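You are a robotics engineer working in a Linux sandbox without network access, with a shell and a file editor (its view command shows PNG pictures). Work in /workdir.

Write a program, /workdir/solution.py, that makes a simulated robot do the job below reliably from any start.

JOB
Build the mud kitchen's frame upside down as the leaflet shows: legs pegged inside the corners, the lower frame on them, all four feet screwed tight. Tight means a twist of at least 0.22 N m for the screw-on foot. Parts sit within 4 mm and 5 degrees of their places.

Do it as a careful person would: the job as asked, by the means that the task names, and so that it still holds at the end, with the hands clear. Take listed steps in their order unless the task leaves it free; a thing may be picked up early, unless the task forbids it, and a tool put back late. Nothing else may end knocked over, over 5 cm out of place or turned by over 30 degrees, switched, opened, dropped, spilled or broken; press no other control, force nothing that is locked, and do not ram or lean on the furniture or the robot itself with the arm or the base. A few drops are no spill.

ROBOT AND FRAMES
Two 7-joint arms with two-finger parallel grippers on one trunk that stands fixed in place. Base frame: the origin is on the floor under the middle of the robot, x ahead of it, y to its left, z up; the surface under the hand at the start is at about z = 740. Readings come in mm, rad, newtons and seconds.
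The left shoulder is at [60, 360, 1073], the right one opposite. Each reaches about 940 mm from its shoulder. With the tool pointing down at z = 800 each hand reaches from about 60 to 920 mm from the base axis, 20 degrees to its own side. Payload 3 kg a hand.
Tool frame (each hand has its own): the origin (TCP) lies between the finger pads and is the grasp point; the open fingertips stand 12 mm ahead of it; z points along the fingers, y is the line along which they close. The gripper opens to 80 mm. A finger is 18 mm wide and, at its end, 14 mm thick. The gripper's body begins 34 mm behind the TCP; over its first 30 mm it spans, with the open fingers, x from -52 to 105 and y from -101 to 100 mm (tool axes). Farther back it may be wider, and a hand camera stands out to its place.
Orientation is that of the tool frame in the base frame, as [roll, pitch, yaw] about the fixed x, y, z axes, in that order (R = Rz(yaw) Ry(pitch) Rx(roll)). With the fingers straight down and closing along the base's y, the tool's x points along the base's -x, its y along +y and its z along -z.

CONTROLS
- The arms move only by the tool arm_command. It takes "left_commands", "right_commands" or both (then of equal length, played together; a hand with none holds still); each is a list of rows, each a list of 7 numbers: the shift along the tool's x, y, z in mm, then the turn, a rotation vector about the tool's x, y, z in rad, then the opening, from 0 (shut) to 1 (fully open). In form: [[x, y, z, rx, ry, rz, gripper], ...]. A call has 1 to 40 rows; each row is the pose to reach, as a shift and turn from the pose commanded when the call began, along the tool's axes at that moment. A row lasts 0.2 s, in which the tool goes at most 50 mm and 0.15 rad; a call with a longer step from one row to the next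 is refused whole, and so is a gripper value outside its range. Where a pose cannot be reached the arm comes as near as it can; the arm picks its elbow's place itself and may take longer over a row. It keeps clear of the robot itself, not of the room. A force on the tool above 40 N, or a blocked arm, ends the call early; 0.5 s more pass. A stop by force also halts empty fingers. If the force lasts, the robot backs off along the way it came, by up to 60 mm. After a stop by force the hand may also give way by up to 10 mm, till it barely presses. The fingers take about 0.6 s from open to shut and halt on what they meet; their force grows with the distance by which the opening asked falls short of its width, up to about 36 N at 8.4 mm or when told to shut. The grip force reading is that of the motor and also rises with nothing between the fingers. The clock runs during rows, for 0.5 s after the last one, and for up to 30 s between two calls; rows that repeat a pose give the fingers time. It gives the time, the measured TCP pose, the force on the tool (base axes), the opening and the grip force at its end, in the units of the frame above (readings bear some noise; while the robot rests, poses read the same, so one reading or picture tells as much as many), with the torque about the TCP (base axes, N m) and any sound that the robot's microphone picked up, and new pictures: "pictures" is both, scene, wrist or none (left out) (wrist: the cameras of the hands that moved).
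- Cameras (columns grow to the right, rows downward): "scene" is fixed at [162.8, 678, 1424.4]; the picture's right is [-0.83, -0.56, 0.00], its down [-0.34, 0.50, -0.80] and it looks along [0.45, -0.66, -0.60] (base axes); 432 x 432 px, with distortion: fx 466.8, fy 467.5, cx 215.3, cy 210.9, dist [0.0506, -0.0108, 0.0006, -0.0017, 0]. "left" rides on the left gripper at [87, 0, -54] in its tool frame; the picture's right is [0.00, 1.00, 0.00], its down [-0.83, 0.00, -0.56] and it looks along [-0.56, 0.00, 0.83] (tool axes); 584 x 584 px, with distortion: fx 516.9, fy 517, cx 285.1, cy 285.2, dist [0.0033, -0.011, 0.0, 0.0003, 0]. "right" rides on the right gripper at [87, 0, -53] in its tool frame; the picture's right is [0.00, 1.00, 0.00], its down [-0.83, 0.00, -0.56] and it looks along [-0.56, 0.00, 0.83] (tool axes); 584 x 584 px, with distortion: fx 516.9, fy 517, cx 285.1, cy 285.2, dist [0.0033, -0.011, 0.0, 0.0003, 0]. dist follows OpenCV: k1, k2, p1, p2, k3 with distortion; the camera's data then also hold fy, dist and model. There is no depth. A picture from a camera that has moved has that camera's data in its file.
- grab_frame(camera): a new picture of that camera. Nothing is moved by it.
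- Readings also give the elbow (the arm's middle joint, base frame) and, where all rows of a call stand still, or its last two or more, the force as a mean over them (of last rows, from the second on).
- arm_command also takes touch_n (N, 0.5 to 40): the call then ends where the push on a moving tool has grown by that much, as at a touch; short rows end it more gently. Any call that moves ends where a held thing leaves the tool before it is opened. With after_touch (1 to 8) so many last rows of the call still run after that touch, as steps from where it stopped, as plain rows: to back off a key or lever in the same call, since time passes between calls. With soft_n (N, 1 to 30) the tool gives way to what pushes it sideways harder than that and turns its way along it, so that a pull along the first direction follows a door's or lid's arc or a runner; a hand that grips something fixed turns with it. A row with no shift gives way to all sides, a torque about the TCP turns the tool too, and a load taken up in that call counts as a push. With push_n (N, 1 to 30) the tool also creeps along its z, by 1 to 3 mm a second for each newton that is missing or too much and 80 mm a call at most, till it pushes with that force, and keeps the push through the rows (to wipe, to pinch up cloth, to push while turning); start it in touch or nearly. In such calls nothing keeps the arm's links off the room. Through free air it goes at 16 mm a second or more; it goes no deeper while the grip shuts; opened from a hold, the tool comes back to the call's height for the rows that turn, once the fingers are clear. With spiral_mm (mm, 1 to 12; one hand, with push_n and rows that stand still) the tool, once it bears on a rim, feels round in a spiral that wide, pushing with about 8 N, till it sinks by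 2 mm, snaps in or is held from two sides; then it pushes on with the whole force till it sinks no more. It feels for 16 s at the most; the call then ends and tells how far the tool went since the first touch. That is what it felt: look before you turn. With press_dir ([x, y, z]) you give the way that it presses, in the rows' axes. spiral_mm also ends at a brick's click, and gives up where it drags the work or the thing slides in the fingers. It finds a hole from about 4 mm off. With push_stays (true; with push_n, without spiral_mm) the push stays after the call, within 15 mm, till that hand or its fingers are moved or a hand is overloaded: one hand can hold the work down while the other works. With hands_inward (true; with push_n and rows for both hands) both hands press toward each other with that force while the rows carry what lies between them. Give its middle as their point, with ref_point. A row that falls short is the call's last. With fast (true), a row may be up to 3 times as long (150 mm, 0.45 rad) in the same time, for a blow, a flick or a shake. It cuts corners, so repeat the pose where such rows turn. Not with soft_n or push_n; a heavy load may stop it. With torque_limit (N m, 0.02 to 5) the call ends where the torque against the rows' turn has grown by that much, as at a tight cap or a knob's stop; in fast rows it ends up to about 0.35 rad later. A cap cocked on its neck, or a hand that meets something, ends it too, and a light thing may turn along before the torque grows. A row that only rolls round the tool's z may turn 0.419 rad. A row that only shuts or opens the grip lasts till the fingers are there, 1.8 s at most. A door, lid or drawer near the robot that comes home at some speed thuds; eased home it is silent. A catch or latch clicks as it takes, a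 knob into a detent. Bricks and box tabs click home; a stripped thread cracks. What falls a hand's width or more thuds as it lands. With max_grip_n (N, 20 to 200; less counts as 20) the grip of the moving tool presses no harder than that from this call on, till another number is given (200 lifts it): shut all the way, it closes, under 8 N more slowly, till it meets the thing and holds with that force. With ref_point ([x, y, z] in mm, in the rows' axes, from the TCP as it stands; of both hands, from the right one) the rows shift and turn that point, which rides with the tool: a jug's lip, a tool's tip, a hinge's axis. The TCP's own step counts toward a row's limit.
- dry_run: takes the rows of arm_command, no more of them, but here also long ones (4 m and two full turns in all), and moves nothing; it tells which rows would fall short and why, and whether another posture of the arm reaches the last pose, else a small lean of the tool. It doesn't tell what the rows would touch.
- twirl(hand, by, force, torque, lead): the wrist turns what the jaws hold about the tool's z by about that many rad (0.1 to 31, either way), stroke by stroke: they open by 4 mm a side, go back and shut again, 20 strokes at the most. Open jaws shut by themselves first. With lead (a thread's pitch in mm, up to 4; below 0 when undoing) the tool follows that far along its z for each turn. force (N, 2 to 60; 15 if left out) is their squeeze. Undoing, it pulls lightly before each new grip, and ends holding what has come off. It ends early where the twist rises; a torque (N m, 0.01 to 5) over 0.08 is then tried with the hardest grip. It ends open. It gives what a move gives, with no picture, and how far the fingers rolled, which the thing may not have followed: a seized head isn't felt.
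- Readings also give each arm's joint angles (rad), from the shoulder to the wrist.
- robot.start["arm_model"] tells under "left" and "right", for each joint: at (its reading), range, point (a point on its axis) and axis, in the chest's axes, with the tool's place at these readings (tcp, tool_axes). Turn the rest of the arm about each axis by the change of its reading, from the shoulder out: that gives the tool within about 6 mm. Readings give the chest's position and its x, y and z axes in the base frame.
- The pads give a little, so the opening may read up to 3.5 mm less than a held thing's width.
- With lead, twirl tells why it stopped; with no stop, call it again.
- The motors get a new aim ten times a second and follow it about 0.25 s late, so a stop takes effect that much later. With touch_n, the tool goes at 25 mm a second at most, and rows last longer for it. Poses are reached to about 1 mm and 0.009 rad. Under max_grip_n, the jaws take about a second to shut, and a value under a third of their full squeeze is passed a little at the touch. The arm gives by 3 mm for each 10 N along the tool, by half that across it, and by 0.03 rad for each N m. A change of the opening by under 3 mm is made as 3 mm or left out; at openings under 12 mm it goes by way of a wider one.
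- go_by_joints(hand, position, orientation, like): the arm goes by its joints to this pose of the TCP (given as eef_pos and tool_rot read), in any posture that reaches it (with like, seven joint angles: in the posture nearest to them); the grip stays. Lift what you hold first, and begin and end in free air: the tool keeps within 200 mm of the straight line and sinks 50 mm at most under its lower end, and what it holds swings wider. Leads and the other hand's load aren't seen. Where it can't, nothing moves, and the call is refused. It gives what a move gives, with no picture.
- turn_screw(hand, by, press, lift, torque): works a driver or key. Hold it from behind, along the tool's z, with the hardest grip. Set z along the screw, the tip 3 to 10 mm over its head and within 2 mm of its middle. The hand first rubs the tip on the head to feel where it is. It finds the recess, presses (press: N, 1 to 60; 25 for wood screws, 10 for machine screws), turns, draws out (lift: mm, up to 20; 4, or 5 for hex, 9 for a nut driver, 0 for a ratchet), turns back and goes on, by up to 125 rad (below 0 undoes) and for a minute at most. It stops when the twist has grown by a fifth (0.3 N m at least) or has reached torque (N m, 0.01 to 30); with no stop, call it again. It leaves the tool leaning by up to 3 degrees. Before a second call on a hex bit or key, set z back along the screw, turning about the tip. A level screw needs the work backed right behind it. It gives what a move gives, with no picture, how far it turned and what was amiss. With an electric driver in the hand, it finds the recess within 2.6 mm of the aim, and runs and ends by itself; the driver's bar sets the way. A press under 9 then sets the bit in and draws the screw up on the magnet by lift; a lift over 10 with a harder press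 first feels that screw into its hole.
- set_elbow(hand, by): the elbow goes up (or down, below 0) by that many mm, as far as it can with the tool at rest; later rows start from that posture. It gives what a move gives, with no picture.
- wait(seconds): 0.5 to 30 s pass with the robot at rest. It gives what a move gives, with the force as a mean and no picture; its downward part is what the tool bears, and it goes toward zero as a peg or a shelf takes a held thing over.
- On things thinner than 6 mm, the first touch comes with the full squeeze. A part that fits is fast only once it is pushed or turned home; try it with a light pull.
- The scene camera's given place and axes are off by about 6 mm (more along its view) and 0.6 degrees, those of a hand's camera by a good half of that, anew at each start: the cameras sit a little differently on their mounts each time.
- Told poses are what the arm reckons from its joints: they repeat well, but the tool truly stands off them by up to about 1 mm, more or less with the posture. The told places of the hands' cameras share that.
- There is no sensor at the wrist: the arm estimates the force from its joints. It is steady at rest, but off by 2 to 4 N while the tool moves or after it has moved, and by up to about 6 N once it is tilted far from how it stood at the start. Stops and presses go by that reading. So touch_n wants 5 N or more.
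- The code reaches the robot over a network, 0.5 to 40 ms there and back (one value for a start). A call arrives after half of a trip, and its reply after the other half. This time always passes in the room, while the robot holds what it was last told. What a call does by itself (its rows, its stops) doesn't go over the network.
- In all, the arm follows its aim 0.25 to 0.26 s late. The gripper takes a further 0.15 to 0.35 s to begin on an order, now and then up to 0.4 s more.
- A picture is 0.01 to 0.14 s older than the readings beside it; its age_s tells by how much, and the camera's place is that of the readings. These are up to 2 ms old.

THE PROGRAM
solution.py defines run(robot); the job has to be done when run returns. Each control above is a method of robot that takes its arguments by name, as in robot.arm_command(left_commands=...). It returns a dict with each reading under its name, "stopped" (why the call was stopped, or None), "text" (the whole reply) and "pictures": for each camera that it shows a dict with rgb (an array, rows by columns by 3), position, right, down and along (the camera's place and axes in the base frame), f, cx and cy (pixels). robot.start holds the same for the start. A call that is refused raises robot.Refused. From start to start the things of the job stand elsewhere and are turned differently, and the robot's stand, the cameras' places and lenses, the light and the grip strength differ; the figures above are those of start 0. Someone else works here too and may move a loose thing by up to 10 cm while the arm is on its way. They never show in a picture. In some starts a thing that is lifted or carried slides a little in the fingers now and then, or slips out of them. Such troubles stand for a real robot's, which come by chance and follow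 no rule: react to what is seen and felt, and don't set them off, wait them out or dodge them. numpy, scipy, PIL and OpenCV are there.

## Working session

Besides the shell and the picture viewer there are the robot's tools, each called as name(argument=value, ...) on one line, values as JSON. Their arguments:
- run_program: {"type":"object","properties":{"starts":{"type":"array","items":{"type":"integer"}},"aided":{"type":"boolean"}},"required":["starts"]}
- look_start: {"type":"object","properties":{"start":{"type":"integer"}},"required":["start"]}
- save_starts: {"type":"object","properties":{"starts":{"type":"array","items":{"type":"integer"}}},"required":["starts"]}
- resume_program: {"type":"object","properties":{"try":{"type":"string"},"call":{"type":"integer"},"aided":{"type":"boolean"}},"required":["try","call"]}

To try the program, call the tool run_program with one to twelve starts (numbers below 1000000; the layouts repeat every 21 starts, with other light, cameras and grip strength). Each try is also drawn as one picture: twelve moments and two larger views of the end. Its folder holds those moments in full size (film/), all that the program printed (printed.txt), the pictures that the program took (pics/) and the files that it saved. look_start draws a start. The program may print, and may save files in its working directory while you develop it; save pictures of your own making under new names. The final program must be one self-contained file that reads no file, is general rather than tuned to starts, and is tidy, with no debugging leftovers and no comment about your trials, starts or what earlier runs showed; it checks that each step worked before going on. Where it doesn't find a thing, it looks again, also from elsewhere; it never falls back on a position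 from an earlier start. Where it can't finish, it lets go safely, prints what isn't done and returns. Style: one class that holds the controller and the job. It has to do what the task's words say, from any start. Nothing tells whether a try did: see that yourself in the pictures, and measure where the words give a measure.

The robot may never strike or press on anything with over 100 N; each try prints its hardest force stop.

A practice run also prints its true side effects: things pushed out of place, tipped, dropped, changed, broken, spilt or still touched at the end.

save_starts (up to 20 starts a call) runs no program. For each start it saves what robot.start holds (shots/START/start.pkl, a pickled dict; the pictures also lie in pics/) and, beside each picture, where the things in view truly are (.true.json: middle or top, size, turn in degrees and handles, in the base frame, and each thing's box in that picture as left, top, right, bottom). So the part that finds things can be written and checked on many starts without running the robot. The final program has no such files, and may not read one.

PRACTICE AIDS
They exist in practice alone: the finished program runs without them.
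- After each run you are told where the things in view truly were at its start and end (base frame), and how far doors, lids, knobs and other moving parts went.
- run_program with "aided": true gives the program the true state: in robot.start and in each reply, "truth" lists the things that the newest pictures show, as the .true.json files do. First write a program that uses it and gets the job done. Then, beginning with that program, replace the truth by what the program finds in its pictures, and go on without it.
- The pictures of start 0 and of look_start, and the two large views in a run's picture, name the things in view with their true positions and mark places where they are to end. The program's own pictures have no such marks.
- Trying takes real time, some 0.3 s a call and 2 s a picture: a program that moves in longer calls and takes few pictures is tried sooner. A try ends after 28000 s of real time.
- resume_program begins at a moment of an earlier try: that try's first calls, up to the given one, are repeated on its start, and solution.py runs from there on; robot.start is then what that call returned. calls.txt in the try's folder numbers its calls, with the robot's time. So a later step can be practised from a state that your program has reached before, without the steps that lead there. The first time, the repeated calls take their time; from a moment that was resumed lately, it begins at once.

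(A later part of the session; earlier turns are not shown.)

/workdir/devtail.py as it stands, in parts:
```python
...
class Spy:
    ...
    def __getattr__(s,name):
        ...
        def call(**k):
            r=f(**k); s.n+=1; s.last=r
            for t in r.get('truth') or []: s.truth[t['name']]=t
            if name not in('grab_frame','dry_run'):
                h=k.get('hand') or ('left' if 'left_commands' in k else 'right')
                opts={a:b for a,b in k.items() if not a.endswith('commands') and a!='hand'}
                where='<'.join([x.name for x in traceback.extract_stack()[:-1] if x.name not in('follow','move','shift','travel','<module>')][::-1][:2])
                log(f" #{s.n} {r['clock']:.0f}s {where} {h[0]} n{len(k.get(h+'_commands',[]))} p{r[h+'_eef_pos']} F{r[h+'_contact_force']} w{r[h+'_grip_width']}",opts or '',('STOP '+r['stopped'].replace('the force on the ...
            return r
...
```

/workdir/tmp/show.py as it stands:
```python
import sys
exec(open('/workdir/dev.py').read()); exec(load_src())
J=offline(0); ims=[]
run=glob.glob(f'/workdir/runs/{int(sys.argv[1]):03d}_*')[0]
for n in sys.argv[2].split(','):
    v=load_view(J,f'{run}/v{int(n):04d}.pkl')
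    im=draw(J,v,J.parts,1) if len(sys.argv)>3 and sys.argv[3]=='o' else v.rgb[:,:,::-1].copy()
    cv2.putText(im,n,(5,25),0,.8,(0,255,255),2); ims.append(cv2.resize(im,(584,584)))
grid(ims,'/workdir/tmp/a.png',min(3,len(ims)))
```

```bash
cd /workdir; cat src/40_plan.py; cat dev.py show.py pk.py
```

```text
    # ---------------------------------------------------------------- choosing grasps and places

    def loose(self, kind=None):
        seated = [seat.part for seat in self.seats]
        return [part for part in self.parts if part.kind not in ('frame', 'leaflet') and part not in seated
                and kind in (None, part.kind)]

    def open_seats(self, kind):
        return [seat for seat in self.seats if seat.kind == kind and seat.part is None]

    def ease(self, hand, places, turns, opening, fixed, backs=(0, 45, 100)):
        """How comfortably the arm holds each pose and backs away from it: up to 30, below zero if it can't."""
        ease = np.full(len(places), 30.0)
        for back in backs[:2]:
            ease = np.minimum(ease, self.posture(hand, places - back * turns[:, :, 2], turns).slack)
        for back in backs:
            left = np.flatnonzero(ease > 0)
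            if len(left):
                blocks = self.arm_blocks(hand, places[left] - back * turns[left, :, 2], turns[left], opening)
                room = np.minimum(gaps(blocks, fixed, 20), self.headroom(blocks[:, 4:]) - 5)
                ease[left] = np.minimum(ease[left], 2 * room - 3)
        return ease

    def off_table(self, places, turns):
        """How far the tool must rise from each pose for its fingers to clear the table."""
        return (2.5 - self.headroom(blocks_at(hand_blocks(40)[:2], places, turns))).clip(0)

    def grasps(self, part, fixed, fitting, hands=HANDS):
        """The ways to take the part among the fixed blocks, best first. Each holds the tool's pose in the part's frame."""
        table, ways = GRASPS[part.kind], []
        index = np.flatnonzero(table.fits & (part.R[2, 2] > 0.98) if fitting else (part.R @ table.R)[:, 2, 2] < -0.6)
        if not len(index):
            return ways
        places, turns = pose_in(part, table.p[index], table.R[index])
        rise = self.off_table(places, turns)
        places[:, 2] += rise
        for hand in hands:
            ease = np.where(rise < 9, self.ease(hand, places, turns, table.opening, fixed), -1)
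            twist = self.posture(hand, places, turns).twist
            merit = ease - table.cost[index] - np.abs(twist) - 12 * np.arccos(-turns[:, 2, 2].clip(-1, 1)) * (not fitting)
            ways += [Record(hand=hand, p=(places[i] - part.p) @ part.R, R=table.R[index[i]], ease=ease[i], index=index[i],
                            twist=twist[i], merit=merit[i] - 12 * self.failures.count((part, hand, index[i])))
                     for i in np.flatnonzero(ease > 0)]
        return sorted(ways, key=lambda way: -way.merit)

    def seat_ease(self, hand, seat, frame, grasps):
        """How comfortably the hand brings a part to its seat in a frame that stands so, for each of the grasps."""
        table = GRASPS[seat.kind]
        alike = (seat.R @ seat.alike)[:, None]
        places, turns = pose_in(frame, seat.p + (alike @ table.p[grasps, :, None])[..., 0], alike @ table.R[grasps])
        places, turns = places.reshape(-1, 3), turns.reshape(-1, 3, 3)
        fixed = self.obstacles(parts=self.of_kind('leaflet'))
        ease = self.ease(hand, places, turns, table.opening, fixed, (0, 70))
        if seat.kind == 'peg':
            places = places - (PEG_SHAFT + 16) * frame.R @ seat.R[:, 0]
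            ease = np.minimum(ease, self.ease(hand, places, turns, table.opening, fixed, (0, 70)) + 10)
        return ease.reshape(len(alike), -1).max(0)

    def frame_way(self, goal):
        """Frame poses along its way to the goal, lifted over the flat parts."""
        lift = FRAME_LIFT * Z
        places, turns = self.line((self.frame.p + lift, self.frame.R), (goal.p + lift, goal.R), 20.0)
        return np.vstack([self.frame.p + lift, places]), np.concatenate([self.frame.R[None], turns])

    def frame_sweep(self, goal):
        """The blocks that the frame fills on its way to the goal and there."""
        outer = blocks_of([SHAPES['frame'].bounds])
        there = blocks_at(outer, goal.p, goal.R)
        return there if goal is self.frame else np.concatenate([there, blocks_at(outer, *self.frame_way(goal))[:, 0]])

    def in_the_way(self, goal):
        """The loose parts that keep the frame from going to the goal."""
        if goal is self.frame:
            return []
        sweep = self.frame_sweep(goal)
        return [part for part in self.loose() if gaps(self.obstacles(parts=[part])[None], sweep[:1])[0] < 12
                or part.kind == 'leg' and gaps(self.obstacles(parts=[part])[None], sweep)[0] < 18]

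    def later_obstacles(self, part, frame):
        """What will stand about when the part's turn comes, with the frame standing so."""
        kinds = ORDER[ORDER.index(part.kind) + 1:] + ('leaflet',)
        others = [other for other in self.loose() + self.of_kind('leaflet') if other.kind in kinds]
        blocks = BUILT[:1] if part.kind == 'leg' else BUILT
        return np.concatenate([self.obstacles([part], others), blocks_at(blocks, frame.p, frame.R)])

    def pairings(self, kind, frame, later=False):
        """Shares out the loose parts of a kind among its open seats, as things stand now or will stand later.

        Each pair names the hands that reach the seat, and the best way to take the part for it, if there is one.
        """
        parts, seats = self.loose(kind), self.open_seats(kind)
        fitting = np.flatnonzero(GRASPS[kind].fits)
        serves = {(seat, hand): self.seat_ease(hand, seat, frame, fitting) for seat in seats for hand in HANDS}
        costs, pairs = np.zeros((len(parts), len(seats))), {}
        for i, part in enumerate(parts):
            ways = self.grasps(part, self.later_obstacles(part, frame) if later else self.obstacles([part]), True)
            for j, seat in enumerate(seats):
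                merits = {way: way.merit + serves[seat, way.hand][way.index] for way in ways
                          if min(way.ease, serves[seat, way.hand][way.index]) > 4 * later}
                way = max(merits, key=merits.get, default=None)
                distance = np.linalg.norm(pose_in(frame, seat.p, seat.R)[0] - part.p)
                costs[i, j] = (distance / 100) ** 2 - merits.get(way, -200)
                pairs[i, j] = Record(part=part, seat=seat, way=way,
                                     hands=[hand for hand in HANDS if serves[seat, hand][0] > 8])
        return [pairs[at] for at in zip(*linear_sum_assignment(costs))]

    def outlook(self):
        """The pairings of all loose parts, each as it will be when its turn comes."""
        return [pair for kind in ORDER for pair in self.pairings(kind, self.work_pose, later=True)]

    def work_poses(self):
        """The frame poses in which a hand reaches every seat, those with least to be moved first."""
        frame = self.frame
        yaw = heading(frame.R[:, 0])
        goals = [frame] + [Record(kind='frame', p=np.array([x, y, TABLE]), R=turn(Z * (yaw + wrap(to - yaw, np.pi))))
                           for x in range(520, 721, 20) for y in range(-160, 161, 20) for to in np.arange(70, 111, 10) * DEG]
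        rigid = self.obstacles(self.loose())
        stuck, costs = {part for part in self.loose() if not self.grasps(part, rigid, False)}, {}
        for goal in goals:
            footprint = pose_in(goal, SHAPES['frame'].bounds.corners, goal.R)[0]
            inside = depth_in([self.table_top], footprint).min()
            if (goal is frame or inside > -35) and stuck.isdisjoint(blocking := self.in_the_way(goal)):
                costs[goal] = ((goal is not frame) * (1 + np.linalg.norm(goal.p[:2] - (600, 0)) / 100 + (inside < 10))
                               + len(blocking) + 0.4 * len(self.of_kind('leg', blocking)))
        for goal in sorted(costs, key=costs.get):
            if (all(any(self.seat_ease(hand, seat, goal, [0])[0] > 15 for hand in HANDS) for seat in self.seats)
                    and (goal is frame or self.frame_grasp(goal, self.loose()))):
                yield goal

    def choose_work_pose(self):
        """Settles where to build, by thinking some clearly different poses through."""
        costs = {}
        for goal in self.work_poses():
            if all(other is self.frame or np.abs(goal.p - other.p).max() > 25 or goal.R[0] @ other.R[0] < 0.98
                   for other in costs):
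                costs[goal] = self.rehearse(goal)
                if len(costs) >= 4 and min(costs.values()) < 20 or len(costs) >= 25:
                    break
        if not costs:
            raise Setback('there is no room to build')
        self.work_pose = min(costs, key=costs.get)

    def rehearse(self, goal):
        """How many moves it takes to get ready for building at the goal; 20 and more if that can't be done."""
        poses = {part: (part.p, part.R) for part in self.parts}
        self.work_pose, moves = goal, 0
        while moves < 15 and (plan := self.next_clearing()):
            plan.part.p, plan.part.R = plan.spot.p, plan.spot.R
            moves += 2 if plan.part is self.frame else 1
            if plan.part is self.frame:
                self.work_pose = self.frame
        moves += sum(5 if self.grasps(pair.part, self.later_obstacles(pair.part, goal), False) else 20
                     for pair in self.outlook() if not pair.way)
        moves += 100 * (self.work_pose is not self.frame)
        for part, pose in poses.items():
            part.p, part.R = pose
        return moves

    def next_clearing(self):
        """What to move next so that the frame stands at its work pose and all parts can be taken; None if nothing."""
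        blocking, pairs = self.in_the_way(self.work_pose), self.outlook()
        awkward = sorted((pair for pair in pairs if pair.part in blocking or not pair.way),
                         key=lambda pair: pair.part not in blocking)
        hindrances = (self.hindering_legs(pair.part) for pair in awkward)
        plans = itertools.chain(
            (self.parking(pair.part, pair.hands) for pair in awkward),
            (self.parking(pair.part, pair.hands, room) for legs, room in hindrances for pair in pairs if pair.part in legs),
            (self.parking(part, hands=None) for part in blocking))
        plan = next(filter(None, plans), None)
        if plan or blocking or self.work_pose is self.frame:
            return plan
        way = self.frame_grasp(self.work_pose)
        return way and Record(part=self.frame, way=way, spot=self.work_pose)

    def frame_grasp(self, goal, without=()):
        """A way to hold the frame's crossbar with which it can be carried to the goal, or None."""
        fixed = self.obstacles([self.frame, *without])
        places, turns = self.frame_way(goal)
        if gaps(blocks_at(BUILT[:1], places, turns), fixed).min() > 5:
            for way in self.grasps(self.frame, fixed, False):
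                if self.ease(way.hand, places + turns @ way.p, turns @ way.R, 50, fixed, (-FRAME_LIFT, 0)).min() > 0:
                    return way
        return None

    def free_places(self, part, reserved):
        """Poses, right way up, clear of all else, of the frame's way and of the reserved blocks; nearest first."""
        model = SHAPES[part.kind]
        spots = self.grid((360, 840), (-720, 720), TABLE - model.corners[:, 2].min(), 30).reshape(-1, 3)
        turns = turn(Z * np.arange(-180, 180, 30)[:, None] * DEG) @ turn(Z * heading(part.R[:, 0]))
        places, turns = np.repeat(spots, len(turns), 0), np.tile(turns, (len(spots), 1, 1))
        kept = depth_in([self.table_top], places[:, None] + model.bounds.corners @ turns.transpose(0, 2, 1)).min(1) > 20
        places, turns = places[kept], turns[kept]
        blocks = blocks_at(blocks_of([model.bounds]), places, turns)
        sweep = self.frame_sweep(self.work_pose)
        fixed = np.concatenate([self.obstacles([part, self.frame]), sweep if part.kind == 'leg' else sweep[:1],
                                self.frame_sweep(self.frame), reserved])
        room = gaps(blocks, fixed, 50)
        cost = np.linalg.norm(places - part.p, axis=1) + 40 * np.linalg.norm(turn_of(turns @ part.R.T), axis=1) - 4 * room
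        for pair in self.outlook() if part.kind == 'leg' else ():
            if pair.part.kind != 'leg' and not pair.way:
                cost += 6 * (220 - np.linalg.norm(places - pair.part.p, axis=1)).clip(0)
        order = np.argsort(cost)
        order = order[room[order] > 16]
        return places[order], turns[order]

    def parking(self, part, hands, reserved=NOTHING):
        """A way to hold the part and a place to put it, from which one of the hands can fit it later; or None."""
        fixed, opening = self.obstacles([part]), GRASPS[part.kind].opening
        ways = self.grasps(part, fixed, False)
        if not ways:
            return None
        places, turns = self.free_places(part, reserved)
        later, suits, plans = self.later_obstacles(part, self.work_pose), {}, {}
        for hand in HANDS:
            for way in [way for way in ways if way.hand == hand][:20]:
                tool_places, tool_turns = places + turns @ way.p, turns @ way.R
                posture = self.posture(hand, tool_places, tool_turns)
                near = np.flatnonzero((posture.slack > 20) & (np.abs(posture.twist - way.twist) < 2.5)
                                      & (tool_turns[:, 2, 2] < -0.6))
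                near = near[self.off_table(tool_places[near], tool_turns[near]) < 2][:600] if len(near) else near
                for i in near[self.ease(hand, tool_places[near], tool_turns[near], opening, fixed) > 15][:150]:
                    spot = Record(kind=part.kind, p=places[i], R=turns[i])
                    if i not in suits:
                        suits[i] = hands is None or any(way.ease > 15 for way in self.grasps(spot, later, True, hands))
                    if suits[i]:
                        plans[hand] = np.linalg.norm(spot.p - part.p) - 10 * way.merit, Record(part=part, way=way, spot=spot)
                        break
                if hand in plans:
                    break
        return min(plans.values(), key=lambda plan: plan[0])[1] if plans else None

    def hindering_legs(self, part):
        """The fewest loose legs that must go before the part can be taken, and the blocks that the arm needs then."""
        legs = [leg for leg in self.loose('leg') if leg is not part]
        choices = []
        for way in self.grasps(part, self.obstacles([part] + legs), False)[:60]:
            p, R = pose_in(part, way.p, way.R)
            blocks = self.arm_blocks(way.hand, p - np.outer((0, 45, 100), R[:, 2]), np.array([R] * 3), 50)
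            choices.append(([leg for leg in legs if gaps(blocks, self.obstacles(parts=[leg])).min() < 4],
                            np.concatenate(blocks)))
        return min(choices, key=lambda choice: len(choice[0]), default=([], NOTHING))
import glob,pickle,json,numpy as np,cv2,sys,time
np.set_printoptions(precision=2,suppress=True,linewidth=160)
def draw(J,view,parts,scale=2,others=None,reach=2):
    im=cv2.resize(view.rgb[:,:,::-1],None,fx=scale,fy=scale,interpolation=cv2.INTER_CUBIC)
    for part in parts:
        m=J.match_edges(view,part,reach,others)
        if not len(m.points): continue
        w,e=J.edge_errors(m); px=J.project(view,w)[0]
        for q,ee,ww in zip(px,e,m.weight):
            c=(255,0,0) if ww<.1 else (0,255,0) if abs(ee)<.6 else (0,255,255) if abs(ee)<1.2 else (0,0,255)
            q=((q+.5)*scale-.5)*16
            cv2.circle(im,(int(q[0]),int(q[1])),int(14*max(1,scale*.6)),c,-1,cv2.LINE_AA,4)
    return im
def grid(ims,out,cols=3):
    ims=list(ims)
    while len(ims)%cols: ims.append(np.zeros_like(ims[0]))
    cv2.imwrite(out,np.vstack([np.hstack(ims[i:i+cols]) for i in range(0,len(ims),cols)]))
def load_src(): 
    return ''.join(open(f).read() for f in sorted(glob.glob('/workdir/src/*.py')))
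def offline(start=0):
    return Builder(Record(start=pickle.load(open(f'/workdir/shots/{start}/start.pkl','rb'))))
def load_view(j,path):
    rec,parts,mount=pload(path)
    v=Record(**rec); v.rgb=cv2.imdecode(v.rgb,1); v.image=cv2.GaussianBlur(v.rgb,(0,0),.6); v.labels=None
    j.parts=[Record(**p) for p in parts]; j.mount=mount
    return v

def survey_dir(s): return [d for d in sorted(glob.glob(f'/workdir/runs/0[12][019]_start{s}')) if int(d.split('/')[-1][:3]) in (19,20,21)][0]
def survey(s):
    j=offline(s); d=survey_dir(s)
    views=[load_view(j,f) for f in sorted(glob.glob(d+'/v*.pkl'))]
    j.parts=[]; j.mount={h:np.zeros(6) for h in HANDS}
    return j,views,pickle.load(open(d+'/truth.pkl','rb'))[0]
def found(s):
    j=offline(s); j.parts,j.mount,j.table_top,off,j.table_tint=pload(f'/workdir/tmp/found{s}.pkl'); j.unseen=NOTHING; return j
def plan_map(j,extra=(),k=.28,title=''):
    im=np.full((int(900*k),int(1600*k),3),40,np.uint8)
    def poly(P,c,fill=True):
        q=cv2.convexHull(np.c_[(750-P[:,1])*k,(1230-P[:,0])*k].round().astype(np.int32))
        cv2.fillConvexPoly(im,q,c) if fill else cv2.polylines(im,[q],True,c,1)
    poly(j.table_top.corners,(70,110,70))
    col={'frame':(90,150,200),'leg':(0,255,255),'peg':(0,0,255),'foot':(0,0,0),'leaflet':(220,220,220)}
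    for p in j.parts:
        for so in (SHAPES[p.kind].solids if p.kind=='peg' else [SHAPES[p.kind].bounds]): poly(so.corners@p.R.T+p.p,col.get(p.kind,(160,210,240)))
    for p in extra: poly(SHAPES[p.kind].bounds.corners@p.R.T+p.p,(255,0,255),False)
    cv2.putText(im,title,(3,18),0,.55,(255,255,255),1)
    return im
exec(open('/workdir/pk.py').read())
# show.py RUNDIR n1,n2 [o|f] [x0,y0,x1,y1]   o: overlay, f: overlay only
import sys
exec(open('/workdir/dev.py').read()); exec(load_src())
J=offline(0); ims=[]
run=glob.glob(f'/workdir/runs/0{sys.argv[1]}*')[0]
for n in sys.argv[2].split(','):
    f=min(glob.glob(run+'/v*.pkl'),key=lambda f:abs(int(f[-8:-4])-int(n)))
    v=load_view(J,f)
    im=draw(J,v,J.parts,2) if len(sys.argv)>3 and sys.argv[3]=='o' else cv2.resize(v.rgb[:,:,::-1],None,fx=2,fy=2,interpolation=cv2.INTER_CUBIC)
    if len(sys.argv)>4:
        x0,y0,x1,y1=[2*int(x) for x in sys.argv[4].split(',')]; im=im[y0:y1,x0:x1]
    im=cv2.resize(im,(520,int(520*im.shape[0]/im.shape[1])),interpolation=cv2.INTER_AREA)
    cv2.putText(im,f[-8:-4],(5,25),0,.8,(0,255,255),2); ims.append(im)
grid(ims,'/workdir/tmp/a.png',min(3,len(ims)))
import pickle,types
class _U(pickle.Unpickler):
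    def find_class(s,m,n): return Record if n in('SimpleNamespace','Record') else super().find_class(m,n)
class _P(pickle.Pickler):
    def reducer_override(s,o): return (types.SimpleNamespace,(),vars(o)) if isinstance(o,types.SimpleNamespace) else NotImplemented
def pload(f): return _U(open(f,'rb')).load()
def pdump(o,f):
    with open(f,'wb') as h: _P(h).dump(o)
```

```bash
cd /workdir/runs; ls | tail -12; grep -n -E "PICK foot|SETBACK|INSPECT foot" 023_start4/log.txt | head -40; awk '/PICK foot/{c++} c==1' 023_start4/log.txt | cut -c1-220 | head -70
```

```text
021_start19
022_start0
022_start11
022_start5
023_start1
023_start2
023_start3
023_start4
023_start6
023_start7
023_start8
023_start9
77:SETBACK 58 the short rail sits badly in the fingers relocate>pick>pick>check_load
141:SETBACK 109 the short rail sits badly in the fingers relocate>pick>pick>check_load
217:PICK foot right [520.3  115.49 740.2 ] tilt 15 ease 23
727:PICK foot right [ 624.6  -277.77  740.14] tilt 0 ease 30
794:INSPECT foot [-148.5   88.5  198. ] [ 1.29 -0.48 -1.51] [-0.23  0.1  -0.01] 0.8666666666666667
796:PICK foot right [ 726.77 -251.01  740.14] tilt 0 ease 30
910:SETBACK 650 the foot doesn't catch on its stud fit_next>fit_foot
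959:PICK foot right [ 727.   -252.05  740.13] tilt 0 ease 30
1073:SETBACK 795 the foot doesn't catch on its stud fit_next>fit_foot
1122:PICK foot right [ 728.09 -253.86  740.15] tilt 0 ease 30
1204:INSPECT foot [-148.5  -88.5  198. ] [ 0.98 -0.62 -1.14] [ 0.02  0.03 -0.02] 0.9056603773584906
1206:PICK foot left [494.8  194.1  740.32] tilt 0 ease 15
1281:INSPECT foot [148.5 -88.5 198. ] [-0.94 -0.07 -0.37] [ 0.03 -0.   -0.02] 0.8571428571428571
1283:PICK foot left [480.47 120.03 740.09] tilt 0 ease 30
1398:SETBACK 1074 the foot doesn't catch on its stud fit_next>fit_foot
1446:PICK foot left [480.39 116.44 740.14] tilt 0 ease 30
1509:INSPECT foot [148.5  88.5 198. ] [-0.42  0.01 -0.86] [-0.21 -0.03 -0.01] 0.8771929824561403
PICK foot right [520.3  115.49 740.2 ] tilt 15 ease 23
 #168 298s go_home<go l n13 p[398.9, 597.9, 1199.7] F[0.7, -0.1, 0.6] w41.4   
 #169 304s go<hover r n20 p[520.1, 118.1, 870.6] F[-1.8, 1.1, -0.5] w49.7   
 #170 look r hover<pick<pick
    fit foot [520.73 115.25 740.21] d[ 0.43 -0.24  0.01] r[-0.  0.  0.] q0.84 n74
 #171 304s go<pick r n2 p[520.9, 126.7, 795.4] F[-0.1, 0.7, 0.9] w49.7   
 #172 306s pick<pick r n1 p[520.8, 121.8, 775.8] F[0.5, 1.1, -0.4] w49.7   
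 #173 307s pick<pick r n2 p[520.5, 116.0, 757.3] F[0.5, 0.8, 2.2] w49.7 {'touch_n': 12}  
 #174 309s set_jaws<pick r n1 p[520.4, 116.1, 757.4] F[0.7, 0.8, 2.3] w32.8 {'max_grip_n': 200}  
 #175 310s pick<pick r n3 p[520.4, 116.0, 789.7] F[0.8, 1.5, -1.2] w32.8   
 #176 look r check_load<pick<pick
    fit foot [520.54 115.86 772.32] d[-0.19  0.71 -0.19] r[-0. -0.  0.] q1.00 n17
    fit foot [520.41 115.2  773.47] d[-0.32  0.05  0.95] r[-0.25  0.01 -0.  ] q1.00 n16
 #177 311s go<bring r n1 p[479.1, 119.8, 786.8] F[0.8, 0.3, 0.3] w32.8   
 #178 look r check_load<bring<relocate
    fit foot [478.99 119.94 769.36] d[-0.21  0.24 -0.06] r[-0. -0.  0.] q1.00 n17
    fit foot [478.85 119.12 770.82] d[-0.36 -0.58  1.39] r[-0.16  0.   -0.01] q1.00 n16
PUT [480. 120. 740.]
 #179 313s put_down<put_down r n8 p[480.8, 120.3, 757.0] F[0.1, -0.1, 4.4] w32.8 {'touch_n': 10}  
 #180 314s set_jaws<let_go r n1 p[480.9, 120.1, 755.8] F[0.2, 0.3, 2.1] w49.7   
 #181 315s let_go<put_down r n3 p[481.2, 134.1, 809.5] F[-0.3, 1.3, 0.8] w49.7   
 #182 316s go<hover r n2 p[480.5, 125.9, 869.4] F[-0.3, 0.8, -0.8] w49.7   
 #183 look r hover<put_down<put_down
    fit foot [481.03 119.49 740.01] d[ 1.03 -0.51  0.01] r[-0.  0.  0.] q0.86 n74
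STATE 183
PICK frame left [563.47 -59.56 739.73] tilt 0 ease 30
 #184 321s go_home<go r n20 p[401.5, -599.9, 1202.8] F[0.3, 1.9, 0.1] w49.7   
 #185 326s go<hover l n18 p[562.4, -35.2, 904.3] F[0.7, 0.1, -0.4] w49.7   
 #186 look l hover<pick<pick
    fit frame [562.24 -59.36 739.77] d[-1.24  0.2   0.03] r[-0.02 -0.01  0.01] q0.99 n106
 #187 327s go<pick l n2 p[562.7, -59.6, 831.8] F[0.1, 1.4, 0.1] w49.7   
 #188 329s pick<pick l n2 p[562.7, -60.0, 811.5] F[0.4, 1.9, 0.2] w49.7   
 #189 330s pick<pick l n2 p[562.8, -60.2, 791.1] F[-0.3, 0.4, 1.8] w49.7 {'touch_n': 12}  
 #190 332s set_jaws<pick l n1 p[562.5, -59.7, 791.1] F[0.3, 0.4, 0.8] w15.8 {'max_grip_n': 200}  
 #191 333s pick<pick l n3 p[562.2, -59.6, 822.7] F[0.1, 0.7, -11.6] w15.8   
 #192 look l check_load<pick<pick
    fit frame [561.58 -59.27 771.28] d[-0.29 -0.01 -0.08] r[-0.13 -0.01 -0.  ] q1.00 n16
    fit frame [561.67 -59.26 771.3 ] d[-0.21  0.   -0.06] r[-0.17 -0.08  0.  ] q1.00 n16
 #193 336s carry<relocate l n11 p[680.1, 79.1, 824.1] F[0.1, 0.1, -10.4] w15.8   
 #194 look l check_load<relocate<next_step
    fit frame [679.67  79.21 772.56] d[-0.01 -0.08 -0.13] r[-0.02 -0.14 -0.02] q1.00 n16
    fit frame [679.67  79.23 772.48] d[-0.02 -0.06 -0.2 ] r[ 0.01 -0.08 -0.01] q1.00 n16
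PUT [680.  80. 740.]
 #195 338s put_down<put_down l n9 p[681.2, 80.2, 791.2] F[-2.1, 2.0, -5.6] w15.8 {'touch_n': 10}  
 #196 340s set_jaws<let_go l n1 p[681.3, 80.1, 791.5] F[0.0, 1.2, -0.5] w50.0   
 #197 341s let_go<put_down l n3 p[681.6, 80.7, 845.6] F[0.1, 0.2, -1.9] w50.0   
 #198 342s go<hover l n2 p[656.8, 84.5, 900.9] F[0.2, 0.4, 0.3] w50.0   
 #199 look l hover<put_down<put_down
    fit frame [681.04  80.41 740.01] d[1.04 0.41 0.01] r[ 0.   -0.01  0.89] q1.00 n101
STATE 199
PICK leg right [ 839.75 -449.02  740.04] tilt 15 ease 30
 #200 347s go_home<go l n16 p[404.3, 600.5, 1199.1] F[-0.4, 0.6, -0.1] w50.0   
 #201 350s go<hover r n12 p[789.4, -436.0, 1006.6] F[-0.6, 0.5, -0.2] w49.7   
 #202 look r hover<pick<pick
    fit leg [ 839.59 -448.75  740.04] d[-0.16  0.27 -0.  ] r[-0.01 -0.   -0.82] q0.86 n162
 #203 350s go<pick r n2 p[829.6, -445.1, 944.8] F[-0.8, 1.0, -0.1] w49.7   
 #204 352s pick<pick r n2 p[833.9, -447.2, 924.7] F[-0.2, 0.7, 1.6] w49.7   
 #205 353s pick<pick r n2 p[839.4, -447.1, 905.5] F[1.2, 2.2, 2.2] w49.7 {'touch_n': 12}  
 #206 354s set_jaws<pick r n1 p[839.7, -447.4, 905.4] F[1.1, 2.1, 2.0] w29.9 {'max_grip_n': 200}  
 #207 356s pick<pick r n3 p[839.5, -447.1, 937.4] F[0.8, -0.3, -1.0] w29.9   
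 #208 look r check_load<pick<pick
    fit leg [ 839.18 -448.8   771.98] d[-0.09 -0.55 -0.06] r[-0.31  0.23 -0.13] q1.00 n116
    fit leg [ 839.19 -448.79  771.97] d[-0.08 -0.54 -0.07] r[-0.31  0.23 -0.08] q1.00 n116
 #209 360s go<bring r n19 p[718.5, -44.6, 991.7] F[0.5, 0.6, -0.1] w29.9   
 #210 look r check_load<bring<fit_leg
    fit leg [746.98 -83.95 833.15] d[ 0.28  0.45 -0.29] r[0.   0.05 0.41] q0.96 n111
    fit leg [746.99 -83.97 833.14] d[ 0.28  0.43 -0.3 ] r[-0.01  0.05  0.39] q0.96 n111
    fit frame [682.16  78.71 739.98] d[ 1.12 -1.7  -0.04] r[-0.01 -0.   -0.14] q0.92 n98
 #211 361s carry<fit_leg r n1 p[720.3, -46.5, 975.5] F[1.0, 0.1, 0.3] w29.9   
 #212 366s carry<fit_leg r n24 p[744.0, -81.2, 952.3] F[-2.1, 0.7, 2.3] w29.9 {'touch_n': 12}  
```

```bash
cd /workdir/runs; sed -n 727,910p 023_start4/log.txt | grep -v "    fit foot" | cut -c1-200 | sed 's/the force on the tool/F/' | head -150
```

```text
PICK foot right [ 624.6  -277.77  740.14] tilt 0 ease 30
 #492 750s go<hover r n8 p[598.0, -280.3, 866.9] F[0.7, 1.1, 1.9] w49.7   
 #493 look r hover<pick<pick
 #494 751s go<pick r n2 p[625.1, -276.8, 797.0] F[0.9, -0.5, 2.1] w49.7   
 #495 752s pick<pick r n2 p[623.9, -276.1, 775.9] F[1.7, 0.4, 1.0] w49.7   
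 #496 753s pick<pick r n2 p[624.1, -276.4, 755.7] F[1.7, 0.7, 2.0] w49.7 {'touch_n': 12}  
 #497 755s set_jaws<pick r n1 p[624.1, -276.3, 755.8] F[1.7, 0.8, 2.0] w33.1 {'max_grip_n': 200}  
 #498 756s pick<pick r n3 p[624.7, -276.5, 788.0] F[1.6, 1.6, -0.7] w33.1   
 #499 look r check_load<pick<pick
 #500 762s go<bring r n26 p[562.9, -138.7, 986.6] F[1.1, -0.6, 0.8] w33.1   
 #501 764s go<bring r n9 p[539.2, -86.4, 986.8] F[-0.1, -0.1, 0.8] w33.1   
 #502 look r check_load<bring<fit_foot
    stud [569.17 -54.01 948.86] [0.5 0.  0. ]
 #503 765s carry<catches r n2 p[569.2, -52.1, 975.8] F[0.2, -0.2, 0.2] w33.1   
 #504 766s carry<catches r n1 p[568.7, -53.0, 968.0] F[1.0, 1.5, 1.1] w33.1   
 #505 768s carry<catches r n6 p[569.3, -52.5, 961.2] F[0.7, 0.5, 1.9] w33.1 {'touch_n': 5} STOP row 6 (right hand): F changed by as much as was asked; the commanded pose now lies on the row's line, as
 #506 768s catches<<genexpr> r n1 p[569.2, -52.5, 961.4] F[0.5, 0.6, 0.0] w33.1   
 #507 770s catches<<genexpr> r n4 p[569.2, -52.2, 964.1] F[0.8, 0.6, 0.6] w33.1 {'touch_n': 6} STOP row 3 (right hand): F changed by as much as was asked; the commanded pose now lies on the row's line
 #508 771s set_jaws<fit_foot r n1 p[569.2, -52.2, 964.0] F[0.9, 0.6, 0.7] w45.4   
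 #509 772s fit_foot<fit_next r n1 p[569.5, -53.5, 959.5] F[0.6, 1.1, 2.6] w45.4   
 #510 772s roll<fit_foot r n1 p[569.5, -53.4, 959.6] F[0.4, 0.7, 3.3] w45.4   
 #511 774s set_jaws<fit_foot r n1 p[569.5, -53.4, 959.7] F[0.3, 0.6, 3.2] w33.5 {'max_grip_n': 20}  
 #512 778s roll<fit_foot r n13 p[569.1, -53.7, 959.1] F[1.2, 1.7, 1.6] w33.5 {'torque_limit': 0.2}  
 #513 779s set_jaws<fit_foot r n1 p[569.2, -53.7, 959.2] F[1.3, 1.5, 1.2] w44.6   
 #514 779s fit_foot<fit_next r n1 p[568.8, -52.7, 959.3] F[1.5, 1.2, 1.8] w44.6   
 #515 782s roll<fit_foot r n13 p[569.1, -51.9, 959.2] F[1.3, -0.4, 0.6] w44.6   
 #516 784s set_jaws<fit_foot r n1 p[569.2, -52.2, 959.2] F[1.1, -0.1, 0.7] w32.8 {'max_grip_n': 20}  
 #517 788s roll<fit_foot r n13 p[568.7, -52.5, 958.6] F[0.5, 0.5, 1.2] w32.8 {'torque_limit': 0.2}  
 #518 790s set_jaws<fit_foot r n1 p[568.8, -52.3, 959.5] F[0.5, 0.4, 1.3] w44.6   
 #519 790s fit_foot<fit_next r n1 p[569.3, -53.4, 957.3] F[0.8, 1.4, 1.7] w44.6   
 #520 793s roll<fit_foot r n13 p[569.7, -52.5, 957.5] F[-0.3, -0.9, 1.0] w44.6   
 #521 795s set_jaws<fit_foot r n1 p[569.7, -52.4, 957.4] F[-0.5, -0.4, 1.0] w32.8 {'max_grip_n': 20}  
 #522 799s roll<fit_foot r n13 p[569.2, -52.3, 957.0] F[1.5, 1.1, 0.4] w32.8 {'torque_limit': 0.2}  
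 #523 800s set_jaws<fit_foot r n1 p[569.3, -52.4, 957.2] F[1.5, 0.8, 0.6] w45.0   
 #524 801s fit_foot<fit_next r n1 p[569.2, -52.4, 957.0] F[1.5, 0.8, 0.6] w45.0   
 #525 804s roll<fit_foot r n13 p[569.8, -53.3, 957.1] F[-0.3, 1.2, 1.1] w45.0   
 #526 806s set_jaws<fit_foot r n1 p[569.7, -53.1, 957.2] F[-0.6, 1.6, 1.4] w33.5 {'max_grip_n': 20}  
 #527 809s roll<fit_foot r n13 p[569.3, -52.6, 956.6] F[-0.1, 0.1, 2.4] w33.5 {'torque_limit': 0.2}  
 #528 810s set_jaws<fit_foot r n1 p[569.3, -52.6, 956.8] F[-0.3, -0.1, 2.1] w44.6   
 #529 810s fit_foot<fit_next r n1 p[569.4, -52.9, 955.6] F[0.2, 0.0, 2.4] w44.6   
 #530 814s roll<fit_foot r n13 p[569.1, -53.3, 955.3] F[0.4, 1.3, 2.5] w44.6   
 #531 815s set_jaws<fit_foot r n1 p[569.1, -53.1, 955.2] F[0.7, 1.2, 2.8] w33.1 {'max_grip_n': 20}  
 #532 821s roll<fit_foot r n13 p[569.0, -53.6, 955.5] F[0.7, 1.8, 2.5] w33.1 {'torque_limit': 0.2}  
 #533 823s set_jaws<fit_foot r n1 p[569.1, -53.8, 955.5] F[1.0, 0.4, 2.3] w45.0   
 #534 824s fit_foot<fit_next r n1 p[568.7, -52.5, 954.5] F[1.0, 0.1, 3.4] w45.0   
 #535 827s roll<fit_foot r n13 p[569.5, -52.1, 955.0] F[0.4, 0.4, 1.4] w45.0   
 #536 828s set_jaws<fit_foot r n1 p[569.7, -52.3, 954.5] F[1.6, 0.2, 2.0] w32.8 {'max_grip_n': 20}  
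 #537 832s roll<fit_foot r n13 p[569.1, -52.5, 954.1] F[0.0, 1.5, 1.7] w32.8 {'torque_limit': 0.2}  
 #538 833s set_jaws<fit_foot r n1 p[569.2, -52.5, 954.2] F[-0.1, 1.4, 1.1] w44.6   
 #539 833s fit_foot<fit_next r n1 p[569.1, -52.5, 954.1] F[-0.1, 1.5, 1.1] w44.6   
 #540 836s roll<fit_foot r n13 p[569.5, -53.0, 953.8] F[0.8, 0.4, 0.8] w44.6   
 #541 838s set_jaws<fit_foot r n1 p[569.3, -52.7, 953.8] F[1.1, 0.9, 1.3] w32.8 {'max_grip_n': 20}  
 #542 841s roll<fit_foot r n13 p[569.0, -52.7, 953.5] F[0.3, -0.4, 2.5] w32.8 {'torque_limit': 0.2}  
 #543 842s set_jaws<fit_foot r n1 p[569.1, -52.8, 953.6] F[0.6, -0.5, 2.3] w45.0   
 #544 844s set_jaws<tighten r n1 p[569.1, -52.8, 953.5] F[0.6, -0.5, 2.3] w32.8 {'max_grip_n': 200}  
 #545 868s tighten<fit_foot r n0 p[568.8, -53.4, 953.3] F[1.2, 1.0, 1.2] w50.8 {'by': 12.0, 'lead': 1.25, 'force': 20, 'torque': 0.38} STOP the twist at the wrist rose to the torque asked for 
 #546 869s set_jaws<tighten r n1 p[568.8, -53.4, 953.3] F[1.3, 1.0, 1.3] w54.7   
 #547 870s tighten<fit_foot r n3 p[568.3, -53.7, 1003.7] F[1.8, 0.1, 0.8] w54.7   
 #548 872s look_at<inspect r n4 p[533.4, -113.8, 1116.1] F[0.4, 2.0, -0.3] w79.9   
 #549 look r look_at<inspect<inspect
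    fit frame [676.99  78.33 739.86] d[-3.29  0.28 -0.03] r[-0.    0.   -1.12] q0.91 n311
INSPECT foot [-148.5   88.5  198. ] [ 1.29 -0.48 -1.51] [-0.23  0.1  -0.01] 0.8666666666666667
STATE 549
PICK foot right [ 726.77 -251.01  740.14] tilt 0 ease 30
 #550 874s go<hover r n9 p[705.1, -262.9, 866.1] F[0.3, 0.0, 1.1] w50.0   
 #551 look r hover<pick<pick
 #552 875s go<pick r n2 p[726.5, -250.0, 797.2] F[0.6, 0.0, 2.1] w50.0   
 #553 876s pick<pick r n2 p[725.9, -250.3, 775.9] F[0.3, 0.5, 2.1] w50.0   
 #554 878s pick<pick r n2 p[726.0, -250.0, 756.0] F[-0.5, 1.0, 2.9] w50.0 {'touch_n': 12}  
 #555 879s set_jaws<pick r n1 p[726.0, -250.0, 756.0] F[-0.4, 1.0, 2.9] w32.8 {'max_grip_n': 200}  
 #556 880s pick<pick r n3 p[726.1, -249.6, 788.6] F[-0.5, -0.4, 0.0] w32.8   
 #557 look r check_load<pick<pick
 #558 886s go<bring r n26 p[706.0, -133.0, 985.6] F[0.6, 0.3, 2.4] w32.8   
 #559 887s go<bring r n5 p[702.7, -110.9, 987.3] F[0.9, 0.6, 0.9] w32.8   
 #560 look r check_load<bring<fit_foot
    stud [736.88 -83.5  948.92] [0.   0.25 0.  ]
 #561 888s carry<catches r n2 p[736.6, -82.7, 977.4] F[-0.2, 1.8, 1.7] w32.8   
 #562 889s carry<catches r n1 p[737.5, -81.4, 967.4] F[0.9, 1.6, 1.7] w32.8   
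 #563 890s carry<catches r n5 p[736.8, -81.9, 961.2] F[2.2, 1.4, 2.3] w32.8 {'touch_n': 5} STOP row 5 (right hand): F changed by as much as was asked; the commanded pose now lies on the row's line, as
 #564 891s catches<<genexpr> r n1 p[736.8, -82.0, 961.3] F[2.5, 1.6, 0.3] w32.8   
 #565 892s catches<<genexpr> r n4 p[736.6, -81.1, 969.2] F[1.6, 1.9, -0.5] w32.8 {'touch_n': 6}  
 #566 893s fit_foot<fit_next r n3 p[736.6, -81.5, 989.4] F[2.1, 0.5, -0.9] w32.8   
 #567 894s go<bring r n2 p[702.0, -110.8, 986.2] F[0.2, 2.1, 0.6] w32.8   
 #568 look r check_load<bring<fit_foot
    stud [736.88 -83.   948.92] [0.  0.5 0. ]
 #569 895s carry<catches r n2 p[736.8, -81.8, 977.4] F[-0.7, 0.4, 0.9] w32.8   
 #570 896s carry<catches r n1 p[737.5, -81.8, 968.1] F[0.0, 0.2, 1.5] w32.8   
 #571 898s carry<catches r n6 p[737.6, -81.8, 961.6] F[-0.9, 0.2, 1.5] w32.8 {'touch_n': 5} STOP row 5 (right hand): F changed by as much as was asked; the commanded pose now lies on the row's line, a
 #572 898s catches<<genexpr> r n1 p[737.3, -81.3, 961.6] F[-0.3, 0.1, -0.6] w32.8   
 #573 900s catches<<genexpr> r n4 p[737.6, -81.3, 969.7] F[-0.1, 0.2, 0.1] w32.8 {'touch_n': 6}  
 #574 900s carry<catches r n1 p[738.5, -80.9, 976.3] F[0.3, -0.8, -0.2] w32.8   
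 #575 901s carry<catches r n1 p[739.5, -79.7, 968.6] F[-0.9, 0.1, 0.9] w32.8   
 #576 903s carry<catches r n6 p[738.4, -80.4, 961.5] F[1.5, 0.9, 2.0] w32.8 {'touch_n': 5} STOP row 6 (right hand): F changed by as much as was asked; the commanded pose now lies on the row's line, as
 #577 904s catches<<genexpr> r n1 p[738.4, -80.4, 961.6] F[1.6, 1.1, -0.2] w32.8   
 #578 905s catches<<genexpr> r n4 p[738.6, -79.9, 969.1] F[0.8, 0.5, 0.3] w32.8 {'touch_n': 6}  
 #579 906s carry<catches r n1 p[734.8, -83.6, 976.3] F[1.1, 0.8, 1.2] w32.8   
 #580 906s carry<catches r n1 p[735.6, -83.0, 968.6] F[1.9, 0.7, 1.2] w32.8   
 #581 908s carry<catches r n6 p[735.6, -83.2, 964.4] F[2.0, 0.4, 2.9] w32.8 {'touch_n': 5} STOP row 5 (right hand): F changed by as much as was asked; the commanded pose now lies on the row's line, as
 #582 908s catches<<genexpr> r n1 p[735.6, -82.9, 965.9] F[1.5, 0.1, 2.5] w32.8   
 #583 910s catches<<genexpr> r n4 p[735.9, -82.9, 973.6] F[1.6, -0.9, 0.2] w32.8 {'touch_n': 6}  
 #584 910s carry<catches r n1 p[738.0, -83.2, 976.0] F[1.0, 0.4, 0.0] w32.8   
 #585 911s carry<catches r n1 p[738.4, -83.7, 968.0] F[-0.3, 0.8, 2.8] w32.8   
 #586 913s carry<catches r n6 p[738.1, -82.7, 961.3] F[-0.1, 0.0, 3.0] w32.8 {'touch_n': 5} STOP row 6 (right hand): F changed by as much as was asked; the commanded pose now lies on the row's line, a
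 #587 914s catches<<genexpr> r n1 p[738.2, -83.2, 961.3] F[-0.5, 1.5, 0.6] w32.8   
 #588 915s catches<<genexpr> r n4 p[738.6, -83.1, 969.5] F[1.0, 0.3, -0.8] w32.8 {'touch_n': 6}  
 #589 916s carry<catches r n1 p[735.9, -79.6, 976.7] F[1.0, 0.3, 0.1] w32.8   
 #590 916s carry<catches r n1 p[735.3, -81.0, 968.4] F[0.5, 1.0, 3.1] w32.8   
 #591 918s carry<catches r n6 p[735.6, -79.9, 964.9] F[0.4, 1.1, 2.8] w32.8 {'touch_n': 5} STOP row 5 (right hand): F changed by as much as was asked; the commanded pose now lies on the row's line, as
 #592 919s catches<<genexpr> r n1 p[735.5, -79.9, 965.7] F[0.7, 0.7, 1.7] w32.8   
 #593 920s catches<<genexpr> r n4 p[735.5, -79.8, 973.1] F[-0.3, 0.4, 0.4] w32.8 {'touch_n': 6}  
 #594 921s fit_foot<fit_next r n3 p[735.6, -80.1, 992.7] F[0.5, -0.2, 0.4] w32.8   
 #595 922s go<bring r n2 p[701.6, -111.2, 986.6] F[1.5, 1.1, 2.6] w32.8   
 #596 look r check_load<bring<fit_foot
    stud [737.38 -84.   948.92] [ 0.5 -1.   0. ]
 #597 923s carry<catches r n2 p[738.7, -82.1, 976.8] F[-0.9, 1.8, 1.0] w32.8   
 #598 924s carry<catches r n1 p[738.4, -81.7, 968.0] F[1.0, 2.6, 1.7] w32.8   
 #599 926s carry<catches r n6 p[737.9, -82.2, 961.2] F[0.5, 2.0, 2.2] w32.8 {'touch_n': 5} STOP row 6 (right hand): F changed by as much as was asked; the commanded pose now lies on the row's line, as
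 #600 926s catches<<genexpr> r n1 p[737.8, -82.3, 961.2] F[0.6, 2.0, 0.0] w32.8   
 #601 928s catches<<genexpr> r n4 p[738.0, -82.0, 969.5] F[1.0, 2.0, 0.0] w32.8 {'touch_n': 6}  
 #602 928s carry<catches r n1 p[740.0, -80.3, 976.7] F[0.5, 1.9, 1.1] w32.8   
 #603 929s carry<catches r n1 p[740.0, -80.8, 967.5] F[-0.2, 0.3, 3.4] w32.8   
 #604 931s carry<catches r n5 p[739.0, -81.0, 964.5] F[-0.4, 0.1, 3.6] w32.8 {'touch_n': 5} STOP row 5 (right hand): F changed by as much as was asked; the commanded pose now lies on the row's line, a
 #605 931s catches<<genexpr> r n1 p[739.3, -80.7, 965.6] F[-0.3, 0.0, 3.1] w32.8   
 #606 933s catches<<genexpr> r n4 p[739.3, -80.5, 972.8] F[-0.1, 0.4, 0.5] w32.8 {'touch_n': 6}  
 #607 933s carry<catches r n1 p[736.1, -83.4, 976.4] F[1.0, 1.4, 2.7] w32.8   
 #608 934s carry<catches r n1 p[736.5, -83.5, 968.0] F[-0.2, 1.3, 2.6] w32.8   
 #609 936s carry<catches r n6 p[736.9, -83.0, 961.2] F[-0.4, 1.6, 6.8] w32.8 {'touch_n': 5}  
 #610 936s carry<catches r n1 p[739.6, -85.0, 975.5] F[1.1, -0.5, 1.9] w32.8   
 #611 937s carry<catches r n1 p[739.4, -83.5, 966.6] F[1.0, 0.9, 2.2] w32.8   
 #612 939s carry<catches r n5 p[739.3, -84.0, 961.4] F[0.7, 1.0, 3.3] w32.8 {'touch_n': 5} STOP row 5 (right hand): F changed by as much as was asked; the commanded pose now lies on the row's line, as
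 #613 940s catches<<genexpr> r n1 p[739.2, -84.1, 961.4] F[0.9, 1.3, 1.4] w32.8   
 #614 941s catches<<genexpr> r n4 p[739.3, -83.6, 969.4] F[0.3, 0.1, 0.2] w32.8 {'touch_n': 6}  
 #615 942s carry<catches r n1 p[736.2, -80.7, 976.9] F[0.3, 0.8, -0.2] w32.8   
 #616 942s carry<catches r n1 p[737.0, -80.0, 967.7] F[1.4, -0.3, 1.0] w32.8   
 #617 944s carry<catches r n5 p[737.1, -79.7, 965.0] F[0.7, 0.0, 1.3] w32.8 {'touch_n': 5} STOP row 4 (right hand): F changed by as much as was asked; the commanded pose now lies on the row's line, as
 #618 944s catches<<genexpr> r n1 p[737.1, -80.0, 965.8] F[0.9, 0.1, 0.5] w32.8   
 #619 946s catches<<genexpr> r n4 p[737.2, -79.7, 973.0] F[0.0, 0.1, -0.3] w32.8 {'touch_n': 6}  
 #620 946s carry<catches r n1 p[741.4, -82.8, 976.6] F[-0.4, 0.7, 0.9] w32.8   
 #621 947s carry<catches r n1 p[741.2, -82.7, 968.3] F[-0.4, 0.6, 1.7] w32.8   
 #622 949s carry<catches r n6 p[741.1, -82.0, 961.8] F[0.0, 0.9, 2.4] w32.8 {'touch_n': 5} STOP row 6 (right hand): F changed by as much as was asked; the commanded pose now lies on the row's line, as
 #623 950s catches<<genexpr> r n1 p[740.7, -82.5, 961.7] F[0.3, 1.3, 0.5] w32.8   
 #624 951s catches<<genexpr> r n4 p[740.6, -82.1, 969.6] F[0.2, 1.3, 1.3] w32.8 {'touch_n': 6}  
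 #625 952s carry<catches r n1 p[734.7, -81.9, 976.9] F[1.4, 1.8, 1.1] w32.8   
 #626 952s carry<catches r n1 p[735.2, -81.6, 967.5] F[1.0, 0.5, 2.9] w32.8   
 #627 954s carry<catches r n5 p[735.1, -81.3, 965.0] F[0.8, 0.5, 3.5] w32.8 {'touch_n': 5} STOP row 5 (right hand): F changed by as much as was asked; the commanded pose now lies on the row's line, as
 #628 954s catches<<genexpr> r n1 p[735.4, -81.6, 965.8] F[1.1, 0.5, 2.5] w32.8   
 #629 956s catches<<genexpr> r n4 p[734.5, -81.8, 972.8] F[0.8, 1.1, 1.3] w32.8 {'touch_n': 6}  
 #630 956s carry<catches r n1 p[738.2, -79.2, 976.5] F[0.0, 0.6, 0.7] w32.8   
 #631 957s carry<catches r n1 p[739.1, -79.3, 968.7] F[0.2, 0.3, 1.8] w32.8   
 #632 958s carry<catches r n6 p[739.2, -78.6, 964.8] F[-0.2, -0.2, 2.8] w32.8 {'touch_n': 5} STOP row 5 (right hand): F changed by as much as was asked; the commanded pose now lies on the row's line, 
```

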